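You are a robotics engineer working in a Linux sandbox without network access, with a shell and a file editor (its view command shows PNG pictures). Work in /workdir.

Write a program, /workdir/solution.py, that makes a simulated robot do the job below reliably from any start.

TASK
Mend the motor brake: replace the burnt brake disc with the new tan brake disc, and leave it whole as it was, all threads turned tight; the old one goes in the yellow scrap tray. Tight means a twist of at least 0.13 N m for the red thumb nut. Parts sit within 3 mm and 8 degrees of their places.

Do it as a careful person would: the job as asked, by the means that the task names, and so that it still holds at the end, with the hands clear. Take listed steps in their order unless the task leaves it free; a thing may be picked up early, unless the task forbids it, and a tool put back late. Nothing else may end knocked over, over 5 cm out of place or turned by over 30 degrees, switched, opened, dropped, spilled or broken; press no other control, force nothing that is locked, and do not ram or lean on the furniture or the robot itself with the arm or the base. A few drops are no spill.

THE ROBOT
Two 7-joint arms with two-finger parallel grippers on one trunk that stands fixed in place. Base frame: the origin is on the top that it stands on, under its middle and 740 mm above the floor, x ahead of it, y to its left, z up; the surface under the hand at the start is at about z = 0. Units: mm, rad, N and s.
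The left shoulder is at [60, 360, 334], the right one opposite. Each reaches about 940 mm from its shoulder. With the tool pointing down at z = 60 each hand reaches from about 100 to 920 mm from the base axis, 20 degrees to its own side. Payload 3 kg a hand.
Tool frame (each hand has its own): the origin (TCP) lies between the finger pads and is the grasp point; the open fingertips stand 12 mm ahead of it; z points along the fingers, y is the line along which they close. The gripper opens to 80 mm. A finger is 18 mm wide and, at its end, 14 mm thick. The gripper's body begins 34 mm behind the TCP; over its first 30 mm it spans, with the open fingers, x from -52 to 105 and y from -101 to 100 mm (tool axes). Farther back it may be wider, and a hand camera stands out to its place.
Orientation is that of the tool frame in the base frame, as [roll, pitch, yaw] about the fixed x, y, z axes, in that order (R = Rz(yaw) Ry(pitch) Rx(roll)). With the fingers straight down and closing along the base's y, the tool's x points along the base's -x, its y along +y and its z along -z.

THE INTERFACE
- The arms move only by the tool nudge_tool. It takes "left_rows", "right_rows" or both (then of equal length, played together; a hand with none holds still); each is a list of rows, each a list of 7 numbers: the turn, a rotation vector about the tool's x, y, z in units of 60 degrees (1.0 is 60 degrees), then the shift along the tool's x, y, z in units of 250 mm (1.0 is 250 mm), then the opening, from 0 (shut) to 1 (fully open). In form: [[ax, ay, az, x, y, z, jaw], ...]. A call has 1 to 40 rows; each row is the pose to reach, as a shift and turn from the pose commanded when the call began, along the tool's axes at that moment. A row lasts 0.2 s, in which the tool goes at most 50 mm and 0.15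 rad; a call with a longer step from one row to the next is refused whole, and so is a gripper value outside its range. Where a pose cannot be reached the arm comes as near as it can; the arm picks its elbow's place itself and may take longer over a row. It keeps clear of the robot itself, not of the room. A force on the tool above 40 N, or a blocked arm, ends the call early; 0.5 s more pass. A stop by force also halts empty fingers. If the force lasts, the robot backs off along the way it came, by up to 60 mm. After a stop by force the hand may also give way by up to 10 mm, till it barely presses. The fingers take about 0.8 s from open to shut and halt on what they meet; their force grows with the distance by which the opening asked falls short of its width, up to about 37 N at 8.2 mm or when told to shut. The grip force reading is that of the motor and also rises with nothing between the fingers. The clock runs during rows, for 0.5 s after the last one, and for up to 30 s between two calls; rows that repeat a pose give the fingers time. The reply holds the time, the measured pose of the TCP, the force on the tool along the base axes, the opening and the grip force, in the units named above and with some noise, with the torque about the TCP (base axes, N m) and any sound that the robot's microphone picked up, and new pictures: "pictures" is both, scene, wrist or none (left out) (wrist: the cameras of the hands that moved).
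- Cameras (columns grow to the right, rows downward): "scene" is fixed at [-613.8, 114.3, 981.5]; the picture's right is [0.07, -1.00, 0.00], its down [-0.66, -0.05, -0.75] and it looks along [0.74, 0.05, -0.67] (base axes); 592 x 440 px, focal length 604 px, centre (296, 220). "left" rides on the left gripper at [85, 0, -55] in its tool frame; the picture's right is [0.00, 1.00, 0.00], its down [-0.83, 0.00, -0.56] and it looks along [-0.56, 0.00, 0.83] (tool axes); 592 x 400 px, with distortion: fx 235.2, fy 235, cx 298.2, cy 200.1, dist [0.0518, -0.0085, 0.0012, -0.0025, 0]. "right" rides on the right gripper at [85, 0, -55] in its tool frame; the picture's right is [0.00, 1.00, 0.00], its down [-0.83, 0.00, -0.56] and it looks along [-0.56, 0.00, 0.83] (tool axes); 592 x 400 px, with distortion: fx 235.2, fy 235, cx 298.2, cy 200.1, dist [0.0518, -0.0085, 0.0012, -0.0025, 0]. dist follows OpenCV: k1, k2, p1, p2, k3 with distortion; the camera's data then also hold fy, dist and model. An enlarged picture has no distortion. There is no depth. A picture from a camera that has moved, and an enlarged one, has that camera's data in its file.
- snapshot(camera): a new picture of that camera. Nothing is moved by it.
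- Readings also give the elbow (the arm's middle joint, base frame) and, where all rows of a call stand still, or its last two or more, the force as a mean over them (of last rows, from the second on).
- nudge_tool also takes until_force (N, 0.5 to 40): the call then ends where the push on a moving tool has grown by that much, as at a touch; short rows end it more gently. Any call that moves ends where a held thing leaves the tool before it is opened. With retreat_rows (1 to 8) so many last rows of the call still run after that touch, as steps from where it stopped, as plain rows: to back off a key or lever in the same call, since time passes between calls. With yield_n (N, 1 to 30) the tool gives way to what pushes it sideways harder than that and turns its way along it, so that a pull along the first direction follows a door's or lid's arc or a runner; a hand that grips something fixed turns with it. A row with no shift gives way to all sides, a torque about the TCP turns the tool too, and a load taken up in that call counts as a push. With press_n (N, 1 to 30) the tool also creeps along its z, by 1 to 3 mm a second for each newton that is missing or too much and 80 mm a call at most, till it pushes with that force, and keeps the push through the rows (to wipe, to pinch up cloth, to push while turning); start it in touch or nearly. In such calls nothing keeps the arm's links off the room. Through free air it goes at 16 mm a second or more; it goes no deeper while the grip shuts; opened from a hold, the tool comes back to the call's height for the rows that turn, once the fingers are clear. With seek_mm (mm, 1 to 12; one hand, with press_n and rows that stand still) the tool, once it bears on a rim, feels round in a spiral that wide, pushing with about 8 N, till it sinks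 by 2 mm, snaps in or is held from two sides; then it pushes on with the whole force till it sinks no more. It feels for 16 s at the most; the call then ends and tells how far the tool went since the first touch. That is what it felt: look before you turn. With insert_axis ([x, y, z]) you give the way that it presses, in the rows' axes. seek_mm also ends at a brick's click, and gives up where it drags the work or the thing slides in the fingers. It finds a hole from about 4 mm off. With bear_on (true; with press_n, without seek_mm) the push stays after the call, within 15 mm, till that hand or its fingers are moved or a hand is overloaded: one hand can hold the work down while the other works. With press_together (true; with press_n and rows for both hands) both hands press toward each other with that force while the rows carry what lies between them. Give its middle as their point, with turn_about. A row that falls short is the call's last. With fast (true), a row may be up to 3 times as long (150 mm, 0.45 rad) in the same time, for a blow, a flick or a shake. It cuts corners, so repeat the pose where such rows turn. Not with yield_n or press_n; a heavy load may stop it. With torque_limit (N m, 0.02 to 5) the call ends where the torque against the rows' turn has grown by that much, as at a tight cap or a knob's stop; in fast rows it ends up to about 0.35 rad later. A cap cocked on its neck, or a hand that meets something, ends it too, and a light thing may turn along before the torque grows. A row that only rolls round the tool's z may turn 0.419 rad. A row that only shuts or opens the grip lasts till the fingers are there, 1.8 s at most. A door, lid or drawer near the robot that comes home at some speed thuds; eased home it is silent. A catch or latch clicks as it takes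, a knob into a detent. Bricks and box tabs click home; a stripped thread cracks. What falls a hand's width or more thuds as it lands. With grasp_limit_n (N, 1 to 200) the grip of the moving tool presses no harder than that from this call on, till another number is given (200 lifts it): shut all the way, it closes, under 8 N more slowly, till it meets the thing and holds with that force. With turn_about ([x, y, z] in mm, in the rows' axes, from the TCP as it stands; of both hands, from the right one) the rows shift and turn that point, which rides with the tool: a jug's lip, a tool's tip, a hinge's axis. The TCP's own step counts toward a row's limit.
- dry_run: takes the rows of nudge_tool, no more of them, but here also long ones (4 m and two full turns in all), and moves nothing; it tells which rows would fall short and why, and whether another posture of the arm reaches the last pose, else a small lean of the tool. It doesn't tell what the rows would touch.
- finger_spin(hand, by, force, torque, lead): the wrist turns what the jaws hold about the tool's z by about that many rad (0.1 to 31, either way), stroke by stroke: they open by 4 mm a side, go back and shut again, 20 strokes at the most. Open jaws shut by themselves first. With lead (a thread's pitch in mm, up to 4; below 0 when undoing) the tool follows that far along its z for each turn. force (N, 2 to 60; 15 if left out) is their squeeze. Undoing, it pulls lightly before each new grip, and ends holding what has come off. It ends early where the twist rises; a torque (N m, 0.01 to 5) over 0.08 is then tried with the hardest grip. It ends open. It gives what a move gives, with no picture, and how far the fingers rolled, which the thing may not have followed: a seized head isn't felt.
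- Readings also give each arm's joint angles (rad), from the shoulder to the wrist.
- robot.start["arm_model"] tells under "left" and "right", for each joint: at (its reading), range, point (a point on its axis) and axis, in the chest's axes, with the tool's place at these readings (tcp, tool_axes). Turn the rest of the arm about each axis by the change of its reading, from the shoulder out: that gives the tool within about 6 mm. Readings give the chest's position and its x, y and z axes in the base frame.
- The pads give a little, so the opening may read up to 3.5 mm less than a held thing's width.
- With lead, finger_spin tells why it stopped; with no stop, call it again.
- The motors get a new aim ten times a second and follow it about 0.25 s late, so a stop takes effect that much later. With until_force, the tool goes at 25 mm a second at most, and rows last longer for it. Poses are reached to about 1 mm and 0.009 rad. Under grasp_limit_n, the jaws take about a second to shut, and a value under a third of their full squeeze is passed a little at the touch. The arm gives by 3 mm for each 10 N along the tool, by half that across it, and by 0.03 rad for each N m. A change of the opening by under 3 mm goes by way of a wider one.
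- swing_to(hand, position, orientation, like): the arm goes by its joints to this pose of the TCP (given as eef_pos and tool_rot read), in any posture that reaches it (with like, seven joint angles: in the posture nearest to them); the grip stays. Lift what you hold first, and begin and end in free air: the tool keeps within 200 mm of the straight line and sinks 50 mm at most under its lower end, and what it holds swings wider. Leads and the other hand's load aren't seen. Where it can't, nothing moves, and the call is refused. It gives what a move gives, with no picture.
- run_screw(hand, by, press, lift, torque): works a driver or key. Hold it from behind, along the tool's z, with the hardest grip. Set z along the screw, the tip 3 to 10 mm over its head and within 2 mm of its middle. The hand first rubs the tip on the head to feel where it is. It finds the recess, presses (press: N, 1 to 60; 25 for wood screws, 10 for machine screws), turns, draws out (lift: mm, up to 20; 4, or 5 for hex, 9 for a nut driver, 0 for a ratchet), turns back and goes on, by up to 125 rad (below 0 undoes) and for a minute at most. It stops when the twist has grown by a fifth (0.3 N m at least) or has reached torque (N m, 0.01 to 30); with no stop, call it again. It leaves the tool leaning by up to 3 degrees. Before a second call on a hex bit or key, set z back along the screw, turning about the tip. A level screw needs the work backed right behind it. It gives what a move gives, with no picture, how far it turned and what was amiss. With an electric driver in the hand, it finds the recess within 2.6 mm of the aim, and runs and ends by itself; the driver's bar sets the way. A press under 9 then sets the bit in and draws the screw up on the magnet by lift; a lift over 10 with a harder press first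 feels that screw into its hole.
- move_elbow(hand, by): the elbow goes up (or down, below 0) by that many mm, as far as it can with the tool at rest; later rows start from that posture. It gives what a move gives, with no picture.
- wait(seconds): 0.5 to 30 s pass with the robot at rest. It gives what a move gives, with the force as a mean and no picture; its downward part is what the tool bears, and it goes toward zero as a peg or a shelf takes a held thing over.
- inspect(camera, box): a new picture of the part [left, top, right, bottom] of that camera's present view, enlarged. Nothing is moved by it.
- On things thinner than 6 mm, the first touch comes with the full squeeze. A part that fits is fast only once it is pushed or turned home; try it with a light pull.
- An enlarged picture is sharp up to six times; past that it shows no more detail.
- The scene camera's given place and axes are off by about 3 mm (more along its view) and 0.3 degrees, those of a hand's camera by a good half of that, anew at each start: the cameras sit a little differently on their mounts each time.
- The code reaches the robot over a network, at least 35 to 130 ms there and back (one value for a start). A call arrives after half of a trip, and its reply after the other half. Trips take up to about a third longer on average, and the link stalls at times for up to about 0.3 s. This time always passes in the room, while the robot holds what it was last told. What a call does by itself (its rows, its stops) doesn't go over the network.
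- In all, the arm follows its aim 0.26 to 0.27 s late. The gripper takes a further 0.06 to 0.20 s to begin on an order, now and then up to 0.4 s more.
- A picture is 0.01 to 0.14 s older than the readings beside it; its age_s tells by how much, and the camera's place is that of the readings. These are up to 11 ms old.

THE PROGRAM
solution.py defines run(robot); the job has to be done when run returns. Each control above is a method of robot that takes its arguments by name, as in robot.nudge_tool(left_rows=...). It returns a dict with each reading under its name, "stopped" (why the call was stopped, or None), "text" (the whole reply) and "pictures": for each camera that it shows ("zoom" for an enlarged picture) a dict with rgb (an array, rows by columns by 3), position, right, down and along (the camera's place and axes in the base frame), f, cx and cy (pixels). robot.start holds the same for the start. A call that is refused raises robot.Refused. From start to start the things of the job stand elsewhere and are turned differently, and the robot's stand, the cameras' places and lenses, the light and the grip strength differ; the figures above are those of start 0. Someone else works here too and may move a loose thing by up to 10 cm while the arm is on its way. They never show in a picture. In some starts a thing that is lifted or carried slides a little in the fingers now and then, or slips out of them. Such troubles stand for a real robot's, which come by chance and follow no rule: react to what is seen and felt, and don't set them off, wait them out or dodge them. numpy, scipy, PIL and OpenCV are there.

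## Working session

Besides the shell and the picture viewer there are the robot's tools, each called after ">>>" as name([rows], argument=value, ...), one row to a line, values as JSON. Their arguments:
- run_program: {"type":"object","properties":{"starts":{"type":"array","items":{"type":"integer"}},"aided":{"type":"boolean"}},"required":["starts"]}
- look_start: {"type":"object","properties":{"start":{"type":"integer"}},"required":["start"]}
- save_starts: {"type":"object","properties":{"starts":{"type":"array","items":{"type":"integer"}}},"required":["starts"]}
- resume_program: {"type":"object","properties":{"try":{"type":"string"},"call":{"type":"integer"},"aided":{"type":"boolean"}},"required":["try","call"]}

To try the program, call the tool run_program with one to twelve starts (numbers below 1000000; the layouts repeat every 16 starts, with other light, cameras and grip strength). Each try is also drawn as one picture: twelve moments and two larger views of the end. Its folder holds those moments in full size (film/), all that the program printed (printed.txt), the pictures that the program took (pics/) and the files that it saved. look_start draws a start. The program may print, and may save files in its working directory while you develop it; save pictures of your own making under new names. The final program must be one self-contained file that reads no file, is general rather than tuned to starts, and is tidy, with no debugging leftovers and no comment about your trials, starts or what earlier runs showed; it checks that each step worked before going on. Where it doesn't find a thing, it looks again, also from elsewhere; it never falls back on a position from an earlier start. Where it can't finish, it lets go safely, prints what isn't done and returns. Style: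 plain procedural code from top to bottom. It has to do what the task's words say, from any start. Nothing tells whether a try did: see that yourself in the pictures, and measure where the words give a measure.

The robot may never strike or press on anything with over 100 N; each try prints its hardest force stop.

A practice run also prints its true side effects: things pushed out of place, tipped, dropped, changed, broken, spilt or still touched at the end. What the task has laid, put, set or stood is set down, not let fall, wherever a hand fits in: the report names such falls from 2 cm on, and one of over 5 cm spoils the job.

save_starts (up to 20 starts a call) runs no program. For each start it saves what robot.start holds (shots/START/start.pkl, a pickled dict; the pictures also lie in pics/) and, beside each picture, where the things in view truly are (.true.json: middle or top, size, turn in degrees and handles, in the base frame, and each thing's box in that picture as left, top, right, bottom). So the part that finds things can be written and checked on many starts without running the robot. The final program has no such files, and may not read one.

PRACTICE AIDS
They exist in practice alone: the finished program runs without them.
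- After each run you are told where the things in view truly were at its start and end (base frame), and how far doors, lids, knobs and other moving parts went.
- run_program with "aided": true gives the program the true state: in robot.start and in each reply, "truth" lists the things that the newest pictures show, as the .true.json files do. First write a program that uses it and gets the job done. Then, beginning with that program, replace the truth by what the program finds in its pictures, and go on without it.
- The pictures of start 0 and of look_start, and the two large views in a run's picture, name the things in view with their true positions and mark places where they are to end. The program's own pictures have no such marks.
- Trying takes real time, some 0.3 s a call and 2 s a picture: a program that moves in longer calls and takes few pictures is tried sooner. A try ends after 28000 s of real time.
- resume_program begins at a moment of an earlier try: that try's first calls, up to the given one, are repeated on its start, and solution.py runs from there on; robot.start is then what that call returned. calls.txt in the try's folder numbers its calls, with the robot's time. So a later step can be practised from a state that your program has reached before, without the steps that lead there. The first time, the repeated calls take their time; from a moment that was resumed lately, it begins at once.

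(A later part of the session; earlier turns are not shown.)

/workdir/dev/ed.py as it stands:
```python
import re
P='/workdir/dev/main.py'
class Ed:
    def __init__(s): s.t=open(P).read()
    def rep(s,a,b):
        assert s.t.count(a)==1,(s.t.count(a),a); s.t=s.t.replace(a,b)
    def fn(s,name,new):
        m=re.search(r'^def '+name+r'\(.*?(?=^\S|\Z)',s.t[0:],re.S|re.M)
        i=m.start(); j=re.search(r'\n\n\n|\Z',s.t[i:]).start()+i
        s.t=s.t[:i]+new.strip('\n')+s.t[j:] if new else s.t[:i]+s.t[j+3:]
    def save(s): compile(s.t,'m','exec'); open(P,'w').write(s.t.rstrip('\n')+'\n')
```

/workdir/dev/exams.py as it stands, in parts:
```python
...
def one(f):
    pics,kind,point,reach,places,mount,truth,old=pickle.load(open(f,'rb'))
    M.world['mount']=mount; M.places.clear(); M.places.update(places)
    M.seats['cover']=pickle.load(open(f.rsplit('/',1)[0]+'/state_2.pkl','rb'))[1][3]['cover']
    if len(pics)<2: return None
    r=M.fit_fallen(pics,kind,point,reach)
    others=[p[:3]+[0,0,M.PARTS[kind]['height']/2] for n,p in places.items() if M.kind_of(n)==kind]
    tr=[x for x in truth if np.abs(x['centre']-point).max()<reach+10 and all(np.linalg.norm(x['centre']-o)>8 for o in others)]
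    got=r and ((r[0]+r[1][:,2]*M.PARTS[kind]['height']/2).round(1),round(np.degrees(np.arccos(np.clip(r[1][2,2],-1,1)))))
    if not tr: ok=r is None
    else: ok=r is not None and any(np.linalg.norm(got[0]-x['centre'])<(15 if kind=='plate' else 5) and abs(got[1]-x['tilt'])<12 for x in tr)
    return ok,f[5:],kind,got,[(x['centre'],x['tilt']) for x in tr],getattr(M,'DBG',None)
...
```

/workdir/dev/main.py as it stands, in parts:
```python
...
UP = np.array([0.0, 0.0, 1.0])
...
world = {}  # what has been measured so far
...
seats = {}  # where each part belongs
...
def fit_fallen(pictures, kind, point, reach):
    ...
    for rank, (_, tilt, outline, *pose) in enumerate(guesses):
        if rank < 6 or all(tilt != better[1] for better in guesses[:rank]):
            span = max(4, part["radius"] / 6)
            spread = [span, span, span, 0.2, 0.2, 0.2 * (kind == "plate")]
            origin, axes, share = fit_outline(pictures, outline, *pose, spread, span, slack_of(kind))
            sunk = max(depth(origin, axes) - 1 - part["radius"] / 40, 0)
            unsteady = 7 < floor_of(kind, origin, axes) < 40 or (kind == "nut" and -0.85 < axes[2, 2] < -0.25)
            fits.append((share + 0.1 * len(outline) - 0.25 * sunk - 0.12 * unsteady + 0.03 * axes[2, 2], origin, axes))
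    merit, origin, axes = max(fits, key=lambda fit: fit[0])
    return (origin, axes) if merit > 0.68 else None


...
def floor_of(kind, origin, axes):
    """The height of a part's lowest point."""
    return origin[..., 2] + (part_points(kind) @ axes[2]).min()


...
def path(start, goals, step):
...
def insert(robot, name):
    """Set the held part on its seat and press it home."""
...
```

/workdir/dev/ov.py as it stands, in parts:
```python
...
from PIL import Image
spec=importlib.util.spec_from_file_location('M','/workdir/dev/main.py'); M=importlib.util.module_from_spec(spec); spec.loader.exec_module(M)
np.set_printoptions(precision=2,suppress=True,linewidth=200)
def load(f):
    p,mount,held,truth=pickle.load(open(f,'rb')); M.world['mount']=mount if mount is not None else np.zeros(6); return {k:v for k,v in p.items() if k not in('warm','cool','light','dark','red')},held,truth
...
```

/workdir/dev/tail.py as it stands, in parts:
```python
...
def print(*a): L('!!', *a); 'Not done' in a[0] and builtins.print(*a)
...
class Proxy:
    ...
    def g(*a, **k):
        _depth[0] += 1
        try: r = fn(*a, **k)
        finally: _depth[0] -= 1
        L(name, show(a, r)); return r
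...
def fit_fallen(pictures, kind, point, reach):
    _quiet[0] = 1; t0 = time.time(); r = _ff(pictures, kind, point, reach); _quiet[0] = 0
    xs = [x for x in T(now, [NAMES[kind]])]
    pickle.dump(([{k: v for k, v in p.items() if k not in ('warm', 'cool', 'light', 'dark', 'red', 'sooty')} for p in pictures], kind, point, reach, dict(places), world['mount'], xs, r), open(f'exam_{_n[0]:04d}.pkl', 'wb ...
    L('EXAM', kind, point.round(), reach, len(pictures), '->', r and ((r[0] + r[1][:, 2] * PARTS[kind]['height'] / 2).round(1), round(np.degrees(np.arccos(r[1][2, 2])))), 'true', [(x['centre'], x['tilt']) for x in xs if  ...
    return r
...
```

```bash
cd /workdir; cat > /tmp/s.py <<'EOF'
import sys,glob,inspect; sys.path.insert(0,'/workdir/dev')
from ov import *
src=inspect.getsource(M.fit_fallen).replace("    merit, origin, axes = max(","    for f in sorted(fits,key=lambda f:-f[0])[:6]: print('  ',round(f[0],2),(f[1]+f[2][:,2]*part['height']/2).round(1),round(np.degrees(np.arccos(f[2][2,2]))),round(floor_of(kind,f[1],f[2]),1))\n    print([(round(g[0],2),g[1],(g[3]+g[4][:,2]*part['height']/2).round()) for g in guesses[:4]])\n    merit, origin, axes = max(")
exec(src,M.__dict__)
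for f in ('runs/042_start97/exam_0610.pkl','runs/042_start111/exam_0519.pkl','runs/042_start111/exam_0634.pkl'):
    pics,kind,point,reach,places,mount,truth,old=pickle.load(open(f,'rb'))
    M.world['mount']=mount; M.places.clear(); M.places.update(places)
    M.seats['cover']=pickle.load(open(f.rsplit('/',1)[0]+'/state_2.pkl','rb'))[1][3]['cover']
    print(f,point,[(x['centre'],x['tilt']) for x in truth]); M.fit_fallen(pics,kind,point,reach)
EOF
python3 /tmp/s.py | sed 's/array//g; s/np.float..//g' | cut -c1-220; ls runs/042_start111/pic_05[01]*; python3 dev/ov.py 3 runs/042_start111/pic_05{0[5-9],1?}.pkl runs/042_start97/pic_0599.pkl
```

```text
runs/042_start97/exam_0610.pkl [385.69  -0.56   9.5 ] [([381.0, 6.0, 28.0], 90)]
   0.46 [379.8  -0.5  27.6] 92 -0.3
   0.43 [380.3  10.7  27.3] 98 0.0
   0.43 [381.    0.8  29.8] 79 0.7
   0.41 [381.4  12.1  27.4] 88 -0.8
   0.4 [380.5   3.   27.1] 105 0.6
   0.35 [378.5  11.6  32.9] 68 3.4
[((0.5), (0.31), ([377.,  10.,  36.])), ((0.49), (0.31), ([380.,  -1.,  29.])), ((0.45), (-0.31), ([378.,   4.,  26.])), ((0.45), (-0.31), ([379.,  10.,  25.]))]
runs/042_start111/exam_0519.pkl [331.08  25.11   7.  ] [([326.0, 26.0, 10.0], 51), ([448.0, 295.0, 7.0], 0), ([331.0, 367.0, 7.0], 0)]
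   0.7 [323.5  27.1  11.2] 129 -0.9
   0.7 [323.5  27.1  11.3] 129 -0.8
   0.69 [324.   26.3   9.4] 18 -0.3
   0.63 [325.7  25.5  11.1] 134 -1.0
   0.63 [325.6  25.5  11.1] 134 -1.0
   0.62 [323.2  27.5  10.3] 83 -0.4
[((1.0), (0.81), ([326.,  25.,   9.])), ((1.0), (0.59), ([326.,  25.,  11.])), ((0.99), (0.59), ([326.,  25.,  10.])), ((0.97), (-0.59), ([325.,  26.,  10.]))]
runs/042_start111/exam_0634.pkl [331.62  25.64   7.  ] [([327.0, 27.0, 10.0], 52), ([448.0, 295.0, 7.0], 0), ([331.0, 367.0, 7.0], 0)]
   0.71 [324.6  27.6   8.9] 18 -0.8
   0.71 [324.5  26.9   9.2] 18 -0.5
   0.69 [325.5  26.7  11.5] 150 0.5
   0.68 [323.9  27.8  11.1] 116 -1.0
   0.61 [326.1  26.5  11. ] 134 -1.0
   0.6 [326.   26.5  11. ] 134 -1.0
[((1.0), (0.59), ([326.,  26.,  11.])), ((0.99), (0.81), ([326.,  26.,   9.])), ((0.98), (-0.59), ([325.,  27.,  10.])), ((0.97), (0.59), ([326.,  26.,  10.]))]
runs/042_start111/pic_0509.pkl
runs/042_start111/pic_0513.pkl
runs/042_start111/pic_0519.pkl
```

View /workdir/pics/m.png

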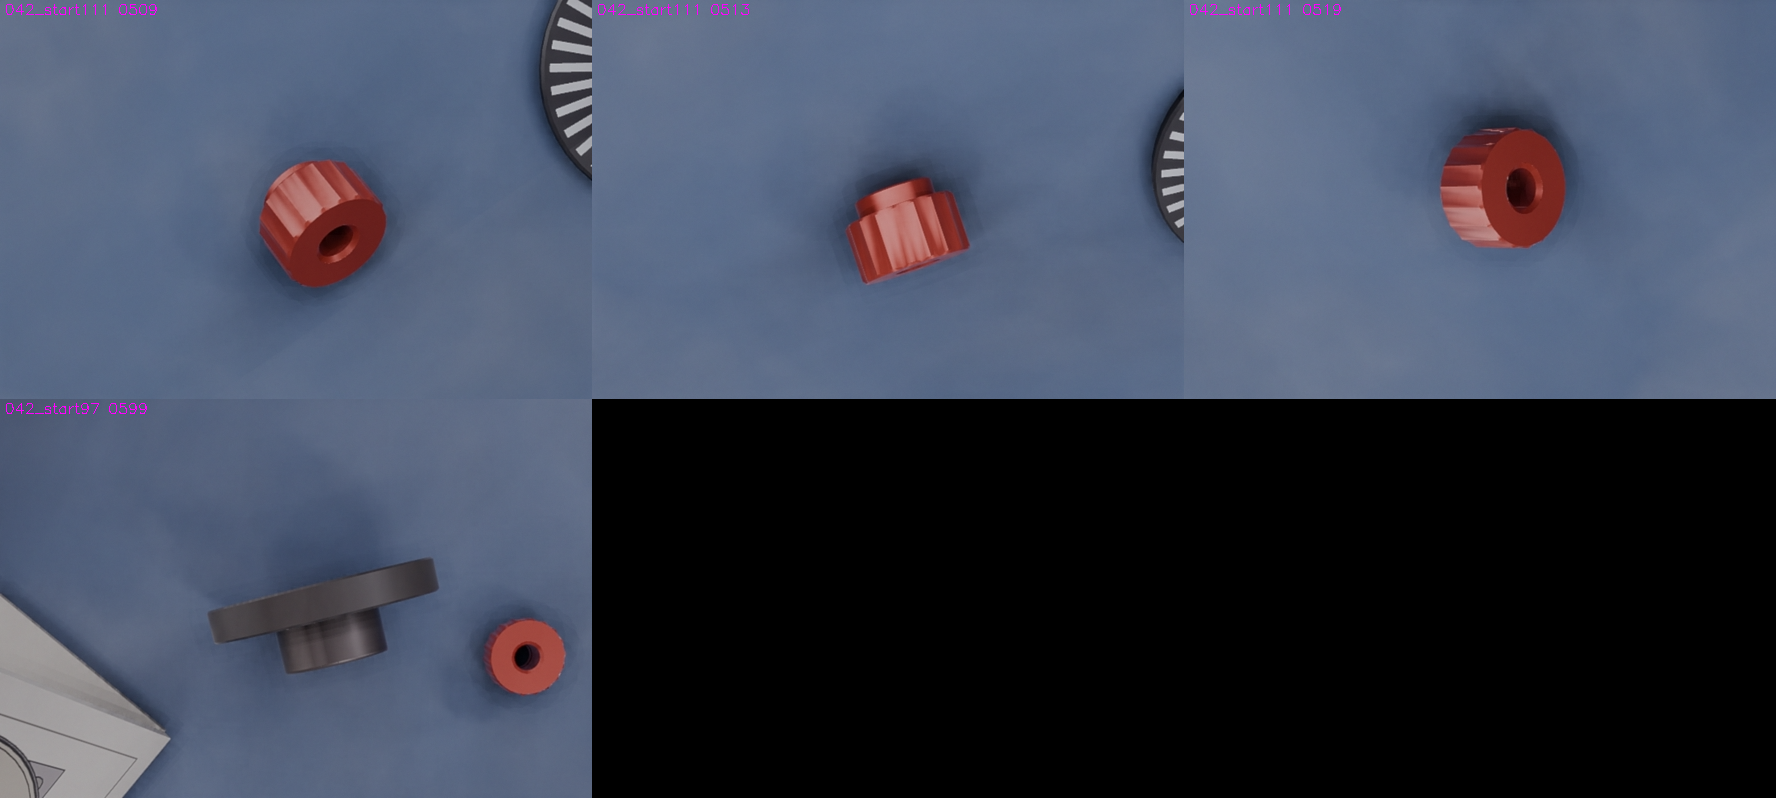

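```bash
cd /workdir; cat > /tmp/e.py <<'EOF'
import sys; sys.path.insert(0,'/workdir/dev')
from ed import Ed
e=Ed()
e.rep('''    return np.concatenate([face * part["radius"], face * part["radius"] + part["flange"] * UP,
                           face * part["width"] / 2 + part["height"] * UP])
''','''    foot, step = part.get("foot", (part["radius"], 0))
    levels = {(foot, 0), (part["radius"], step), (part["radius"], part["flange"]), (part["width"] / 2, part["height"])}
    return np.concatenate([face * radius + z * UP for radius, z in levels])
''')
e.rep('''        probe=(6, 14), underside''','''        probe=(6, 14), foot=(7, 3.6), underside''')
e.rep('''# underside: what shows on its underside; wall: how far out and how deep it is pinched from below.''','''# underside: what shows on its underside; wall: how far out and how deep it is pinched from below;
# foot: the radius and height of a narrower step that it stands on.''')
e.rep('sooty=-light - np.abs(warm) / 2','sooty=-light - np.abs(warm)')
e.save()
EOF
python3 /tmp/e.py; python3 /tmp/s.py | sed 's/array//g; s/np.float..//g' | cut -c1-220 | grep -v "^\[" | awk 'NR%7<4'; (timeout 500 python3 dev/exams.py nut burnt $(ls runs/034*/exam_*.pkl runs/042*/exam_*.pkl) | sed 's/array//g' | cut -c1-160)
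```

```text
runs/042_start97/exam_0610.pkl [385.69  -0.56   9.5 ] [([381.0, 6.0, 28.0], 90)]
   0.97 [380.7  -3.8  28.1] 90 0.2
   0.56 [380.1   9.   29. ] 95 1.5
   0.37 [380.7  10.6  36.3] 70 6.7
runs/042_start111/exam_0519.pkl [331.08  25.11   7.  ] [([326.0, 26.0, 10.0], 51), ([448.0, 295.0, 7.0], 0), ([331.0, 367.0, 7.0], 0)]
   1.05 [325.6  25.8   9.1] 49 -0.8
   1.05 [325.6  25.8   9.1] 49 -0.8
   1.04 [325.6  25.8   9.1] 49 -0.7
runs/042_start111/exam_0634.pkl [331.62  25.64   7.  ] [([327.0, 27.0, 10.0], 52), ([448.0, 295.0, 7.0], 0), ([331.0, 367.0, 7.0], 0)]
   1.04 [325.9  26.8   9.1] 49 -0.8
   1.04 [325.9  26.8   9. ] 49 -0.8
   1.02 [325.9  26.8   9. ] 49 -0.9
False 034_start44/exam_0128.pkl nut None [([306.0, 126.0, 12.0], 129)] None
False 034_start44/exam_0172.pkl nut None [([306.0, 126.0, 12.0], 129)] None
False 034_start44/exam_0242.pkl nut None [([306.0, 126.0, 12.0], 129)] None
False 042_start97/exam_0610.pkl burnt (([380.7,  -3.8,  28.1]), 90) [([381.0, 6.0, 28.0], 90)] None
123 of 127
```

```bash
cd /workdir; cat > /tmp/e.py <<'EOF'
import sys; sys.path.insert(0,'/workdir/dev')
from ed import Ed
e=Ed()
e.rep('''            unsteady = 7 < floor_of(kind, origin, axes) < 40 or (kind == "nut" and -0.85 < axes[2, 2] < -0.25)
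            fits.append((share + 0.1 * len(outline) - 0.25 * sunk - 0.12 * unsteady + 0.03 * axes[2, 2], origin, axes))
''','''            afloat = 7 < floor_of(kind, origin, axes) < 40
            fits.append((share + 0.1 * len(outline) - 0.25 * sunk - 0.12 * afloat + 0.03 * axes[2, 2], origin, axes))
''')
e.save()
EOF
python3 /tmp/e.py; timeout 100 python3 dev/exams.py all runs/034_start44/exam_0{128,172}.pkl runs/042_start111/exam_0{519,634}.pkl | sed 's/array//g' | cut -c1-160; cp dev/main.py dev/main_v7.py; python3 dev/build.py clean
```

```text
False 034_start44/exam_0128.pkl nut None [([306.0, 126.0, 12.0], 129)] None
True 034_start44/exam_0172.pkl nut (([306.6, 127. ,  11.8]), 131) [([306.0, 126.0, 12.0], 129)] None
True 042_start111/exam_0519.pkl nut (([325.6,  25.8,   9.1]), 49) [([326.0, 26.0, 10.0], 51)] None
True 042_start111/exam_0634.pkl nut (([325.9,  26.8,   9.1]), 49) [([327.0, 27.0, 10.0], 52)] None
3 of 4
67661
```

>>> run_program(starts=[128,129,130,131,132,133,134,136,138,140,141,143])

```text
start 128: the program ran to its end; ended at 1173 s after 2311 calls; force stops 0; side effects: none; picture: runs/043_start128/film.png
truly, at the start (base frame, mm): tan brake disc middle [360.0, 115.0, 10.0], turned -164.0 degrees; brake cover middle [293.0, 187.0, 112.0], turned -135.0 degrees; brk scrap top [202.0, -4.0, 4.0], turned -135.0 degrees; leaflet middle [612.0, 23.0, 133.0], turned -130.0 degrees; wing nut middle [356.0, -16.0, 10.0], turned -147.0 degrees
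truly, at the end (base frame, mm): tan brake disc middle [294.0, 188.0, 88.0], turned -135.0 degrees; pressure plate middle [302.0, 179.0, 95.0], turned -135.0 degrees; red thumb nut middle [323.0, 53.0, 7.0], turned 168.0 degrees; red thumb nut middle [368.0, 304.0, 7.0], turned 22.0 degrees; red thumb nut middle [439.0, 97.0, 7.0], turned 146.0 degrees; code wheel middle [404.0, 36.0, 9.0], turned 173.0 degrees; brake cover middle [521.0, 224.0, 40.0], turned -135.0 degrees; burnt brake disc middle [203.0, 0.0, 14.0], turned -123.0 degrees; brk scrap top [202.0, -4.0, 4.0], turned -135.0 degrees; wing nut middle [356.0, -16.0, 10.0], turned -147.0 degrees; yellow scrap tray middle [202.0, -4.0, 15.0], turned -135.0 degrees; leaflet middle [612.0, 23.0, 133.0], turned -130.0 degrees
refit nut 1: the nut 1 cannot be taken upright
refit nut 1: the nut 1 cannot be taken upright
refit nut 1: the nut 1 cannot be taken upright
refit nut 1: the nut 1 cannot be taken upright
refit nut 1: the nut 1 cannot be taken upright
Not done: refit nut 1, refit nut 2, refit nut 3, tighten nut 1, tighten nut 2, tighten nut 3, refit the code wheel, refit the cover

start 129: the program ran to its end; ended at 1242 s after 656 calls; force stops 0; side effects: none; picture: runs/043_start129/film.png
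truly, at the start (base frame, mm): tan brake disc middle [112.0, 230.0, 10.0], turned -65.0 degrees; brake cover middle [223.0, 117.0, 112.0], turned -135.0 degrees; brk scrap top [131.0, -74.0, 4.0], turned -135.0 degrees; leaflet middle [653.0, 84.0, 133.0], turned -142.0 degrees; wing nut middle [285.0, -87.0, 10.0], turned -147.0 degrees
truly, at the end (base frame, mm): brake cover middle [223.0, 117.0, 112.0], turned -9.0 degrees; burnt brake disc middle [131.0, -73.0, 14.0], turned -89.0 degrees; brk scrap top [131.0, -74.0, 4.0], turned -135.0 degrees; yellow scrap tray middle [131.0, -74.0, 15.0], turned -135.0 degrees; wing nut middle [285.0, -87.0, 10.0], turned -147.0 degrees
take off the cover: the cover slipped out of the fingers
fit the new disc: the disc slipped out of the fingers

start 130: the program ran to its end; ended at 1182 s after 595 calls; force stops 0; side effects: none; picture: runs/043_start130/film.png
truly, at the start (base frame, mm): tan brake disc middle [177.0, 133.0, 10.0], turned 14.0 degrees; brake cover middle [293.0, 187.0, 112.0], turned -135.0 degrees; brk scrap top [202.0, -4.0, 4.0], turned -135.0 degrees; leaflet middle [589.0, 151.0, 133.0], turned -129.0 degrees; wing nut middle [356.0, -16.0, 10.0], turned -147.0 degrees
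truly, at the end (base frame, mm): brake cover middle [293.0, 187.0, 112.0], turned -135.0 degrees; burnt brake disc middle [198.0, -1.0, 14.0], turned -123.0 degrees; brk scrap top [202.0, -4.0, 4.0], turned -135.0 degrees; yellow scrap tray middle [202.0, -4.0, 15.0], turned -135.0 degrees; wing nut middle [356.0, -16.0, 10.0], turned -147.0 degrees; leaflet middle [589.0, 151.0, 133.0], turned -129.0 degrees

start 131: the program ran to its end; ended at 1275 s after 698 calls; force stops 1, the hardest at 40 N; side effects: none; picture: runs/043_start131/film.png
truly, at the start (base frame, mm): tan brake disc middle [167.0, 204.0, 10.0], turned 75.0 degrees; brake cover middle [223.0, 117.0, 112.0], turned -135.0 degrees; brk scrap top [131.0, -74.0, 4.0], turned -135.0 degrees; leaflet middle [523.0, 116.0, 133.0], turned -139.0 degrees
truly, at the end (base frame, mm): brake cover middle [223.0, 117.0, 112.0], turned -135.0 degrees; burnt brake disc middle [134.0, -71.0, 14.0], turned -89.0 degrees; brk scrap top [131.0, -74.0, 4.0], turned -135.0 degrees; yellow scrap tray middle [131.0, -74.0, 15.0], turned -135.0 degrees; wing nut middle [285.0, -87.0, 10.0], turned -147.0 degrees; leaflet middle [523.0, 116.0, 133.0], turned -139.0 degrees
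refit nut 1: the nut 1 slipped out of the fingers
refit nut 3: the hand met something on its way

start 132: the program ran to its end; ended at 1436 s after 846 calls; force stops 0; side effects: none; picture: runs/043_start132/film.png
truly, at the start (base frame, mm): tan brake disc middle [288.0, 318.0, 10.0], turned 154.0 degrees; brake cover middle [293.0, 187.0, 112.0], turned -135.0 degrees; brk scrap top [88.0, 135.0, 4.0], turned 87.0 degrees; leaflet middle [705.0, 84.0, 133.0], turned -138.0 degrees; wing nut middle [356.0, -16.0, 10.0], turned -147.0 degrees
truly, at the end (base frame, mm): brake cover middle [293.0, 187.0, 112.0], turned -135.0 degrees; burnt brake disc middle [83.0, 138.0, 14.0], turned -105.0 degrees; brk scrap top [88.0, 135.0, 4.0], turned 87.0 degrees; yellow scrap tray middle [88.0, 135.0, 15.0], turned 87.0 degrees; wing nut middle [356.0, -16.0, 10.0], turned -147.0 degrees
put the burnt disc in the tray: the burnt disc is not in the tray
refit nut 1: the fingers did not close on the nut 1
refit nut 1: the hand met something over the nut 1
refit nut 1: the nut 1 slipped out of the fingers

start 133: the program ran to its end; ended at 1096 s after 554 calls; force stops 1, the hardest at 40 N; side effects: none; picture: runs/043_start133/film.png
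truly, at the start (base frame, mm): tan brake disc middle [341.0, -14.0, 10.0], turned 106.0 degrees; brake cover middle [225.0, 90.0, 112.0], turned -90.0 degrees; leaflet middle [516.0, 367.0, 133.0], turned -78.0 degrees; wing nut middle [413.0, -10.0, 10.0], turned -102.0 degrees
truly, at the end (base frame, mm): brake cover middle [225.0, 90.0, 112.0], turned -90.0 degrees; wing nut middle [413.0, -10.0, 10.0], turned -102.0 degrees; leaflet middle [516.0, 367.0, 133.0], turned -78.0 degrees

start 134: the program ran to its end; ended at 1532 s after 900 calls; force stops 0; side effects: none; picture: runs/043_start134/film.png
truly, at the start (base frame, mm): tan brake disc middle [372.0, 241.0, 10.0], turned -140.0 degrees; brake cover middle [293.0, 187.0, 112.0], turned -135.0 degrees; leaflet middle [635.0, 96.0, 133.0], turned -141.0 degrees; wing nut middle [356.0, -16.0, 10.0], turned -147.0 degrees
truly, at the end (base frame, mm): tan brake disc middle [293.0, 188.0, 87.0], turned 135.0 degrees; brake cover middle [293.0, 187.0, 112.0], turned -135.0 degrees; burnt brake disc middle [89.0, 135.0, 14.0], turned -90.0 degrees; brk scrap top [93.0, 137.0, 4.0], turned 160.0 degrees; yellow scrap tray middle [93.0, 137.0, 15.0], turned 160.0 degrees; wing nut middle [356.0, -16.0, 10.0], turned -147.0 degrees; leaflet middle [635.0, 96.0, 133.0], turned -141.0 degrees
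fit the new disc: the disc slipped out of the fingers
refit nut 3: the nut 3 slipped out of the fingers

start 136: the program ran to its end; ended at 1121 s after 568 calls; force stops 0; side effects: none; picture: runs/043_start136/film.png
truly, at the start (base frame, mm): tan brake disc middle [165.0, 152.0, 10.0], turned -172.0 degrees; brake cover middle [293.0, 187.0, 112.0], turned -135.0 degrees; brk scrap top [202.0, -4.0, 4.0], turned -135.0 degrees; wing nut middle [356.0, -16.0, 10.0], turned -147.0 degrees; leaflet middle [694.0, 205.0, 133.0], turned -137.0 degrees
truly, at the end (base frame, mm): brake cover middle [293.0, 187.0, 112.0], turned -135.0 degrees; burnt brake disc middle [202.0, -2.0, 14.0], turned -124.0 degrees; brk scrap top [202.0, -4.0, 4.0], turned -135.0 degrees; wing nut middle [356.0, -16.0, 10.0], turned -147.0 degrees; yellow scrap tray middle [202.0, -4.0, 15.0], turned -135.0 degrees; leaflet middle [694.0, 205.0, 133.0], turned -137.0 degrees

start 138: the program ran to its end; ended at 1077 s after 579 calls; force stops 0; side effects: none; picture: runs/043_start138/film.png
truly, at the start (base frame, mm): tan brake disc middle [74.0, 201.0, 10.0], turned 17.0 degrees; brake cover middle [223.0, 117.0, 112.0], turned -135.0 degrees; brk scrap top [131.0, -74.0, 4.0], turned -135.0 degrees; leaflet middle [560.0, -36.0, 133.0], turned -138.0 degrees
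truly, at the end (base frame, mm): brake cover middle [223.0, 117.0, 112.0], turned -135.0 degrees; burnt brake disc middle [129.0, -75.0, 14.0], turned -89.0 degrees; brk scrap top [131.0, -74.0, 4.0], turned -135.0 degrees; yellow scrap tray middle [131.0, -74.0, 15.0], turned -135.0 degrees; leaflet middle [560.0, -36.0, 133.0], turned -138.0 degrees

start 140: the program ran to its end; ended at 1135 s after 577 calls; force stops 0; side effects: none; picture: runs/043_start140/film.png
truly, at the start (base frame, mm): tan brake disc middle [4.0, 173.0, 10.0], turned 74.0 degrees; brake cover middle [223.0, 117.0, 112.0], turned -135.0 degrees; brk scrap top [131.0, -74.0, 4.0], turned -135.0 degrees; leaflet middle [524.0, 154.0, 133.0], turned -133.0 degrees
truly, at the end (base frame, mm): brake cover middle [223.0, 117.0, 112.0], turned -135.0 degrees; burnt brake disc middle [132.0, -73.0, 14.0], turned -90.0 degrees; brk scrap top [131.0, -74.0, 4.0], turned -135.0 degrees; yellow scrap tray middle [131.0, -74.0, 15.0], turned -135.0 degrees; leaflet middle [524.0, 154.0, 133.0], turned -133.0 degrees

start 141: the program ran to its end; ended at 1200 s after 665 calls; force stops 0; side effects: none; picture: runs/043_start141/film.png
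truly, at the start (base frame, mm): tan brake disc middle [96.0, 211.0, 10.0], turned -176.0 degrees; brake cover middle [293.0, 187.0, 112.0], turned -135.0 degrees; leaflet middle [695.0, 112.0, 133.0], turned -122.0 degrees; wing nut middle [356.0, -16.0, 10.0], turned -147.0 degrees
truly, at the end (base frame, mm): brake cover middle [293.0, 187.0, 112.0], turned -140.0 degrees; burnt brake disc middle [194.0, 30.0, 14.0], turned -111.0 degrees; brk scrap top [193.0, 32.0, 4.0], turned -155.0 degrees; yellow scrap tray middle [193.0, 32.0, 15.0], turned -155.0 degrees; wing nut middle [356.0, -16.0, 10.0], turned -147.0 degrees; leaflet middle [695.0, 112.0, 133.0], turned -122.0 degrees
take off nut 2: the nut 2 slipped out of the fingers
fit the new disc: the disc slipped out of the fingers

start 143: the program ran to its end; ended at 2297 s after 3991 calls; force stops 0; side effects: none; picture: runs/043_start143/film.png
truly, at the start (base frame, mm): tan brake disc middle [167.0, 199.0, 10.0], turned -157.0 degrees; brake cover middle [223.0, 117.0, 112.0], turned -135.0 degrees; leaflet middle [621.0, 229.0, 133.0], turned -145.0 degrees
truly, at the end (base frame, mm): tan brake disc middle [305.0, 386.0, 13.0], turned 106.0 degrees; pressure plate middle [337.0, 325.0, 9.0], turned -90.0 degrees; red thumb nut middle [331.0, 36.0, 7.0], turned -64.0 degrees; red thumb nut middle [448.0, 287.0, 7.0], turned 112.0 degrees; red thumb nut middle [99.0, 143.0, 7.0], turned 86.0 degrees; code wheel middle [276.0, -19.0, 9.0], turned -84.0 degrees; brake cover middle [430.0, -112.0, 40.0], turned -137.0 degrees; leaflet middle [621.0, 229.0, 133.0], turned -145.0 degrees
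fit the new disc: the hand cannot get there
fit the new disc: the disc slipped out of the fingers
fit the new disc: the disc cannot be stood upright
fit the new disc: the disc cannot be stood upright
fit the new disc: the disc cannot be stood upright
Not done: fit the new disc, refit the pressure plate, refit nut 1, refit nut 2, refit nut 3, tighten nut 1, tighten nut 2, tighten nut 3, refit the code wheel, refit the cover
```

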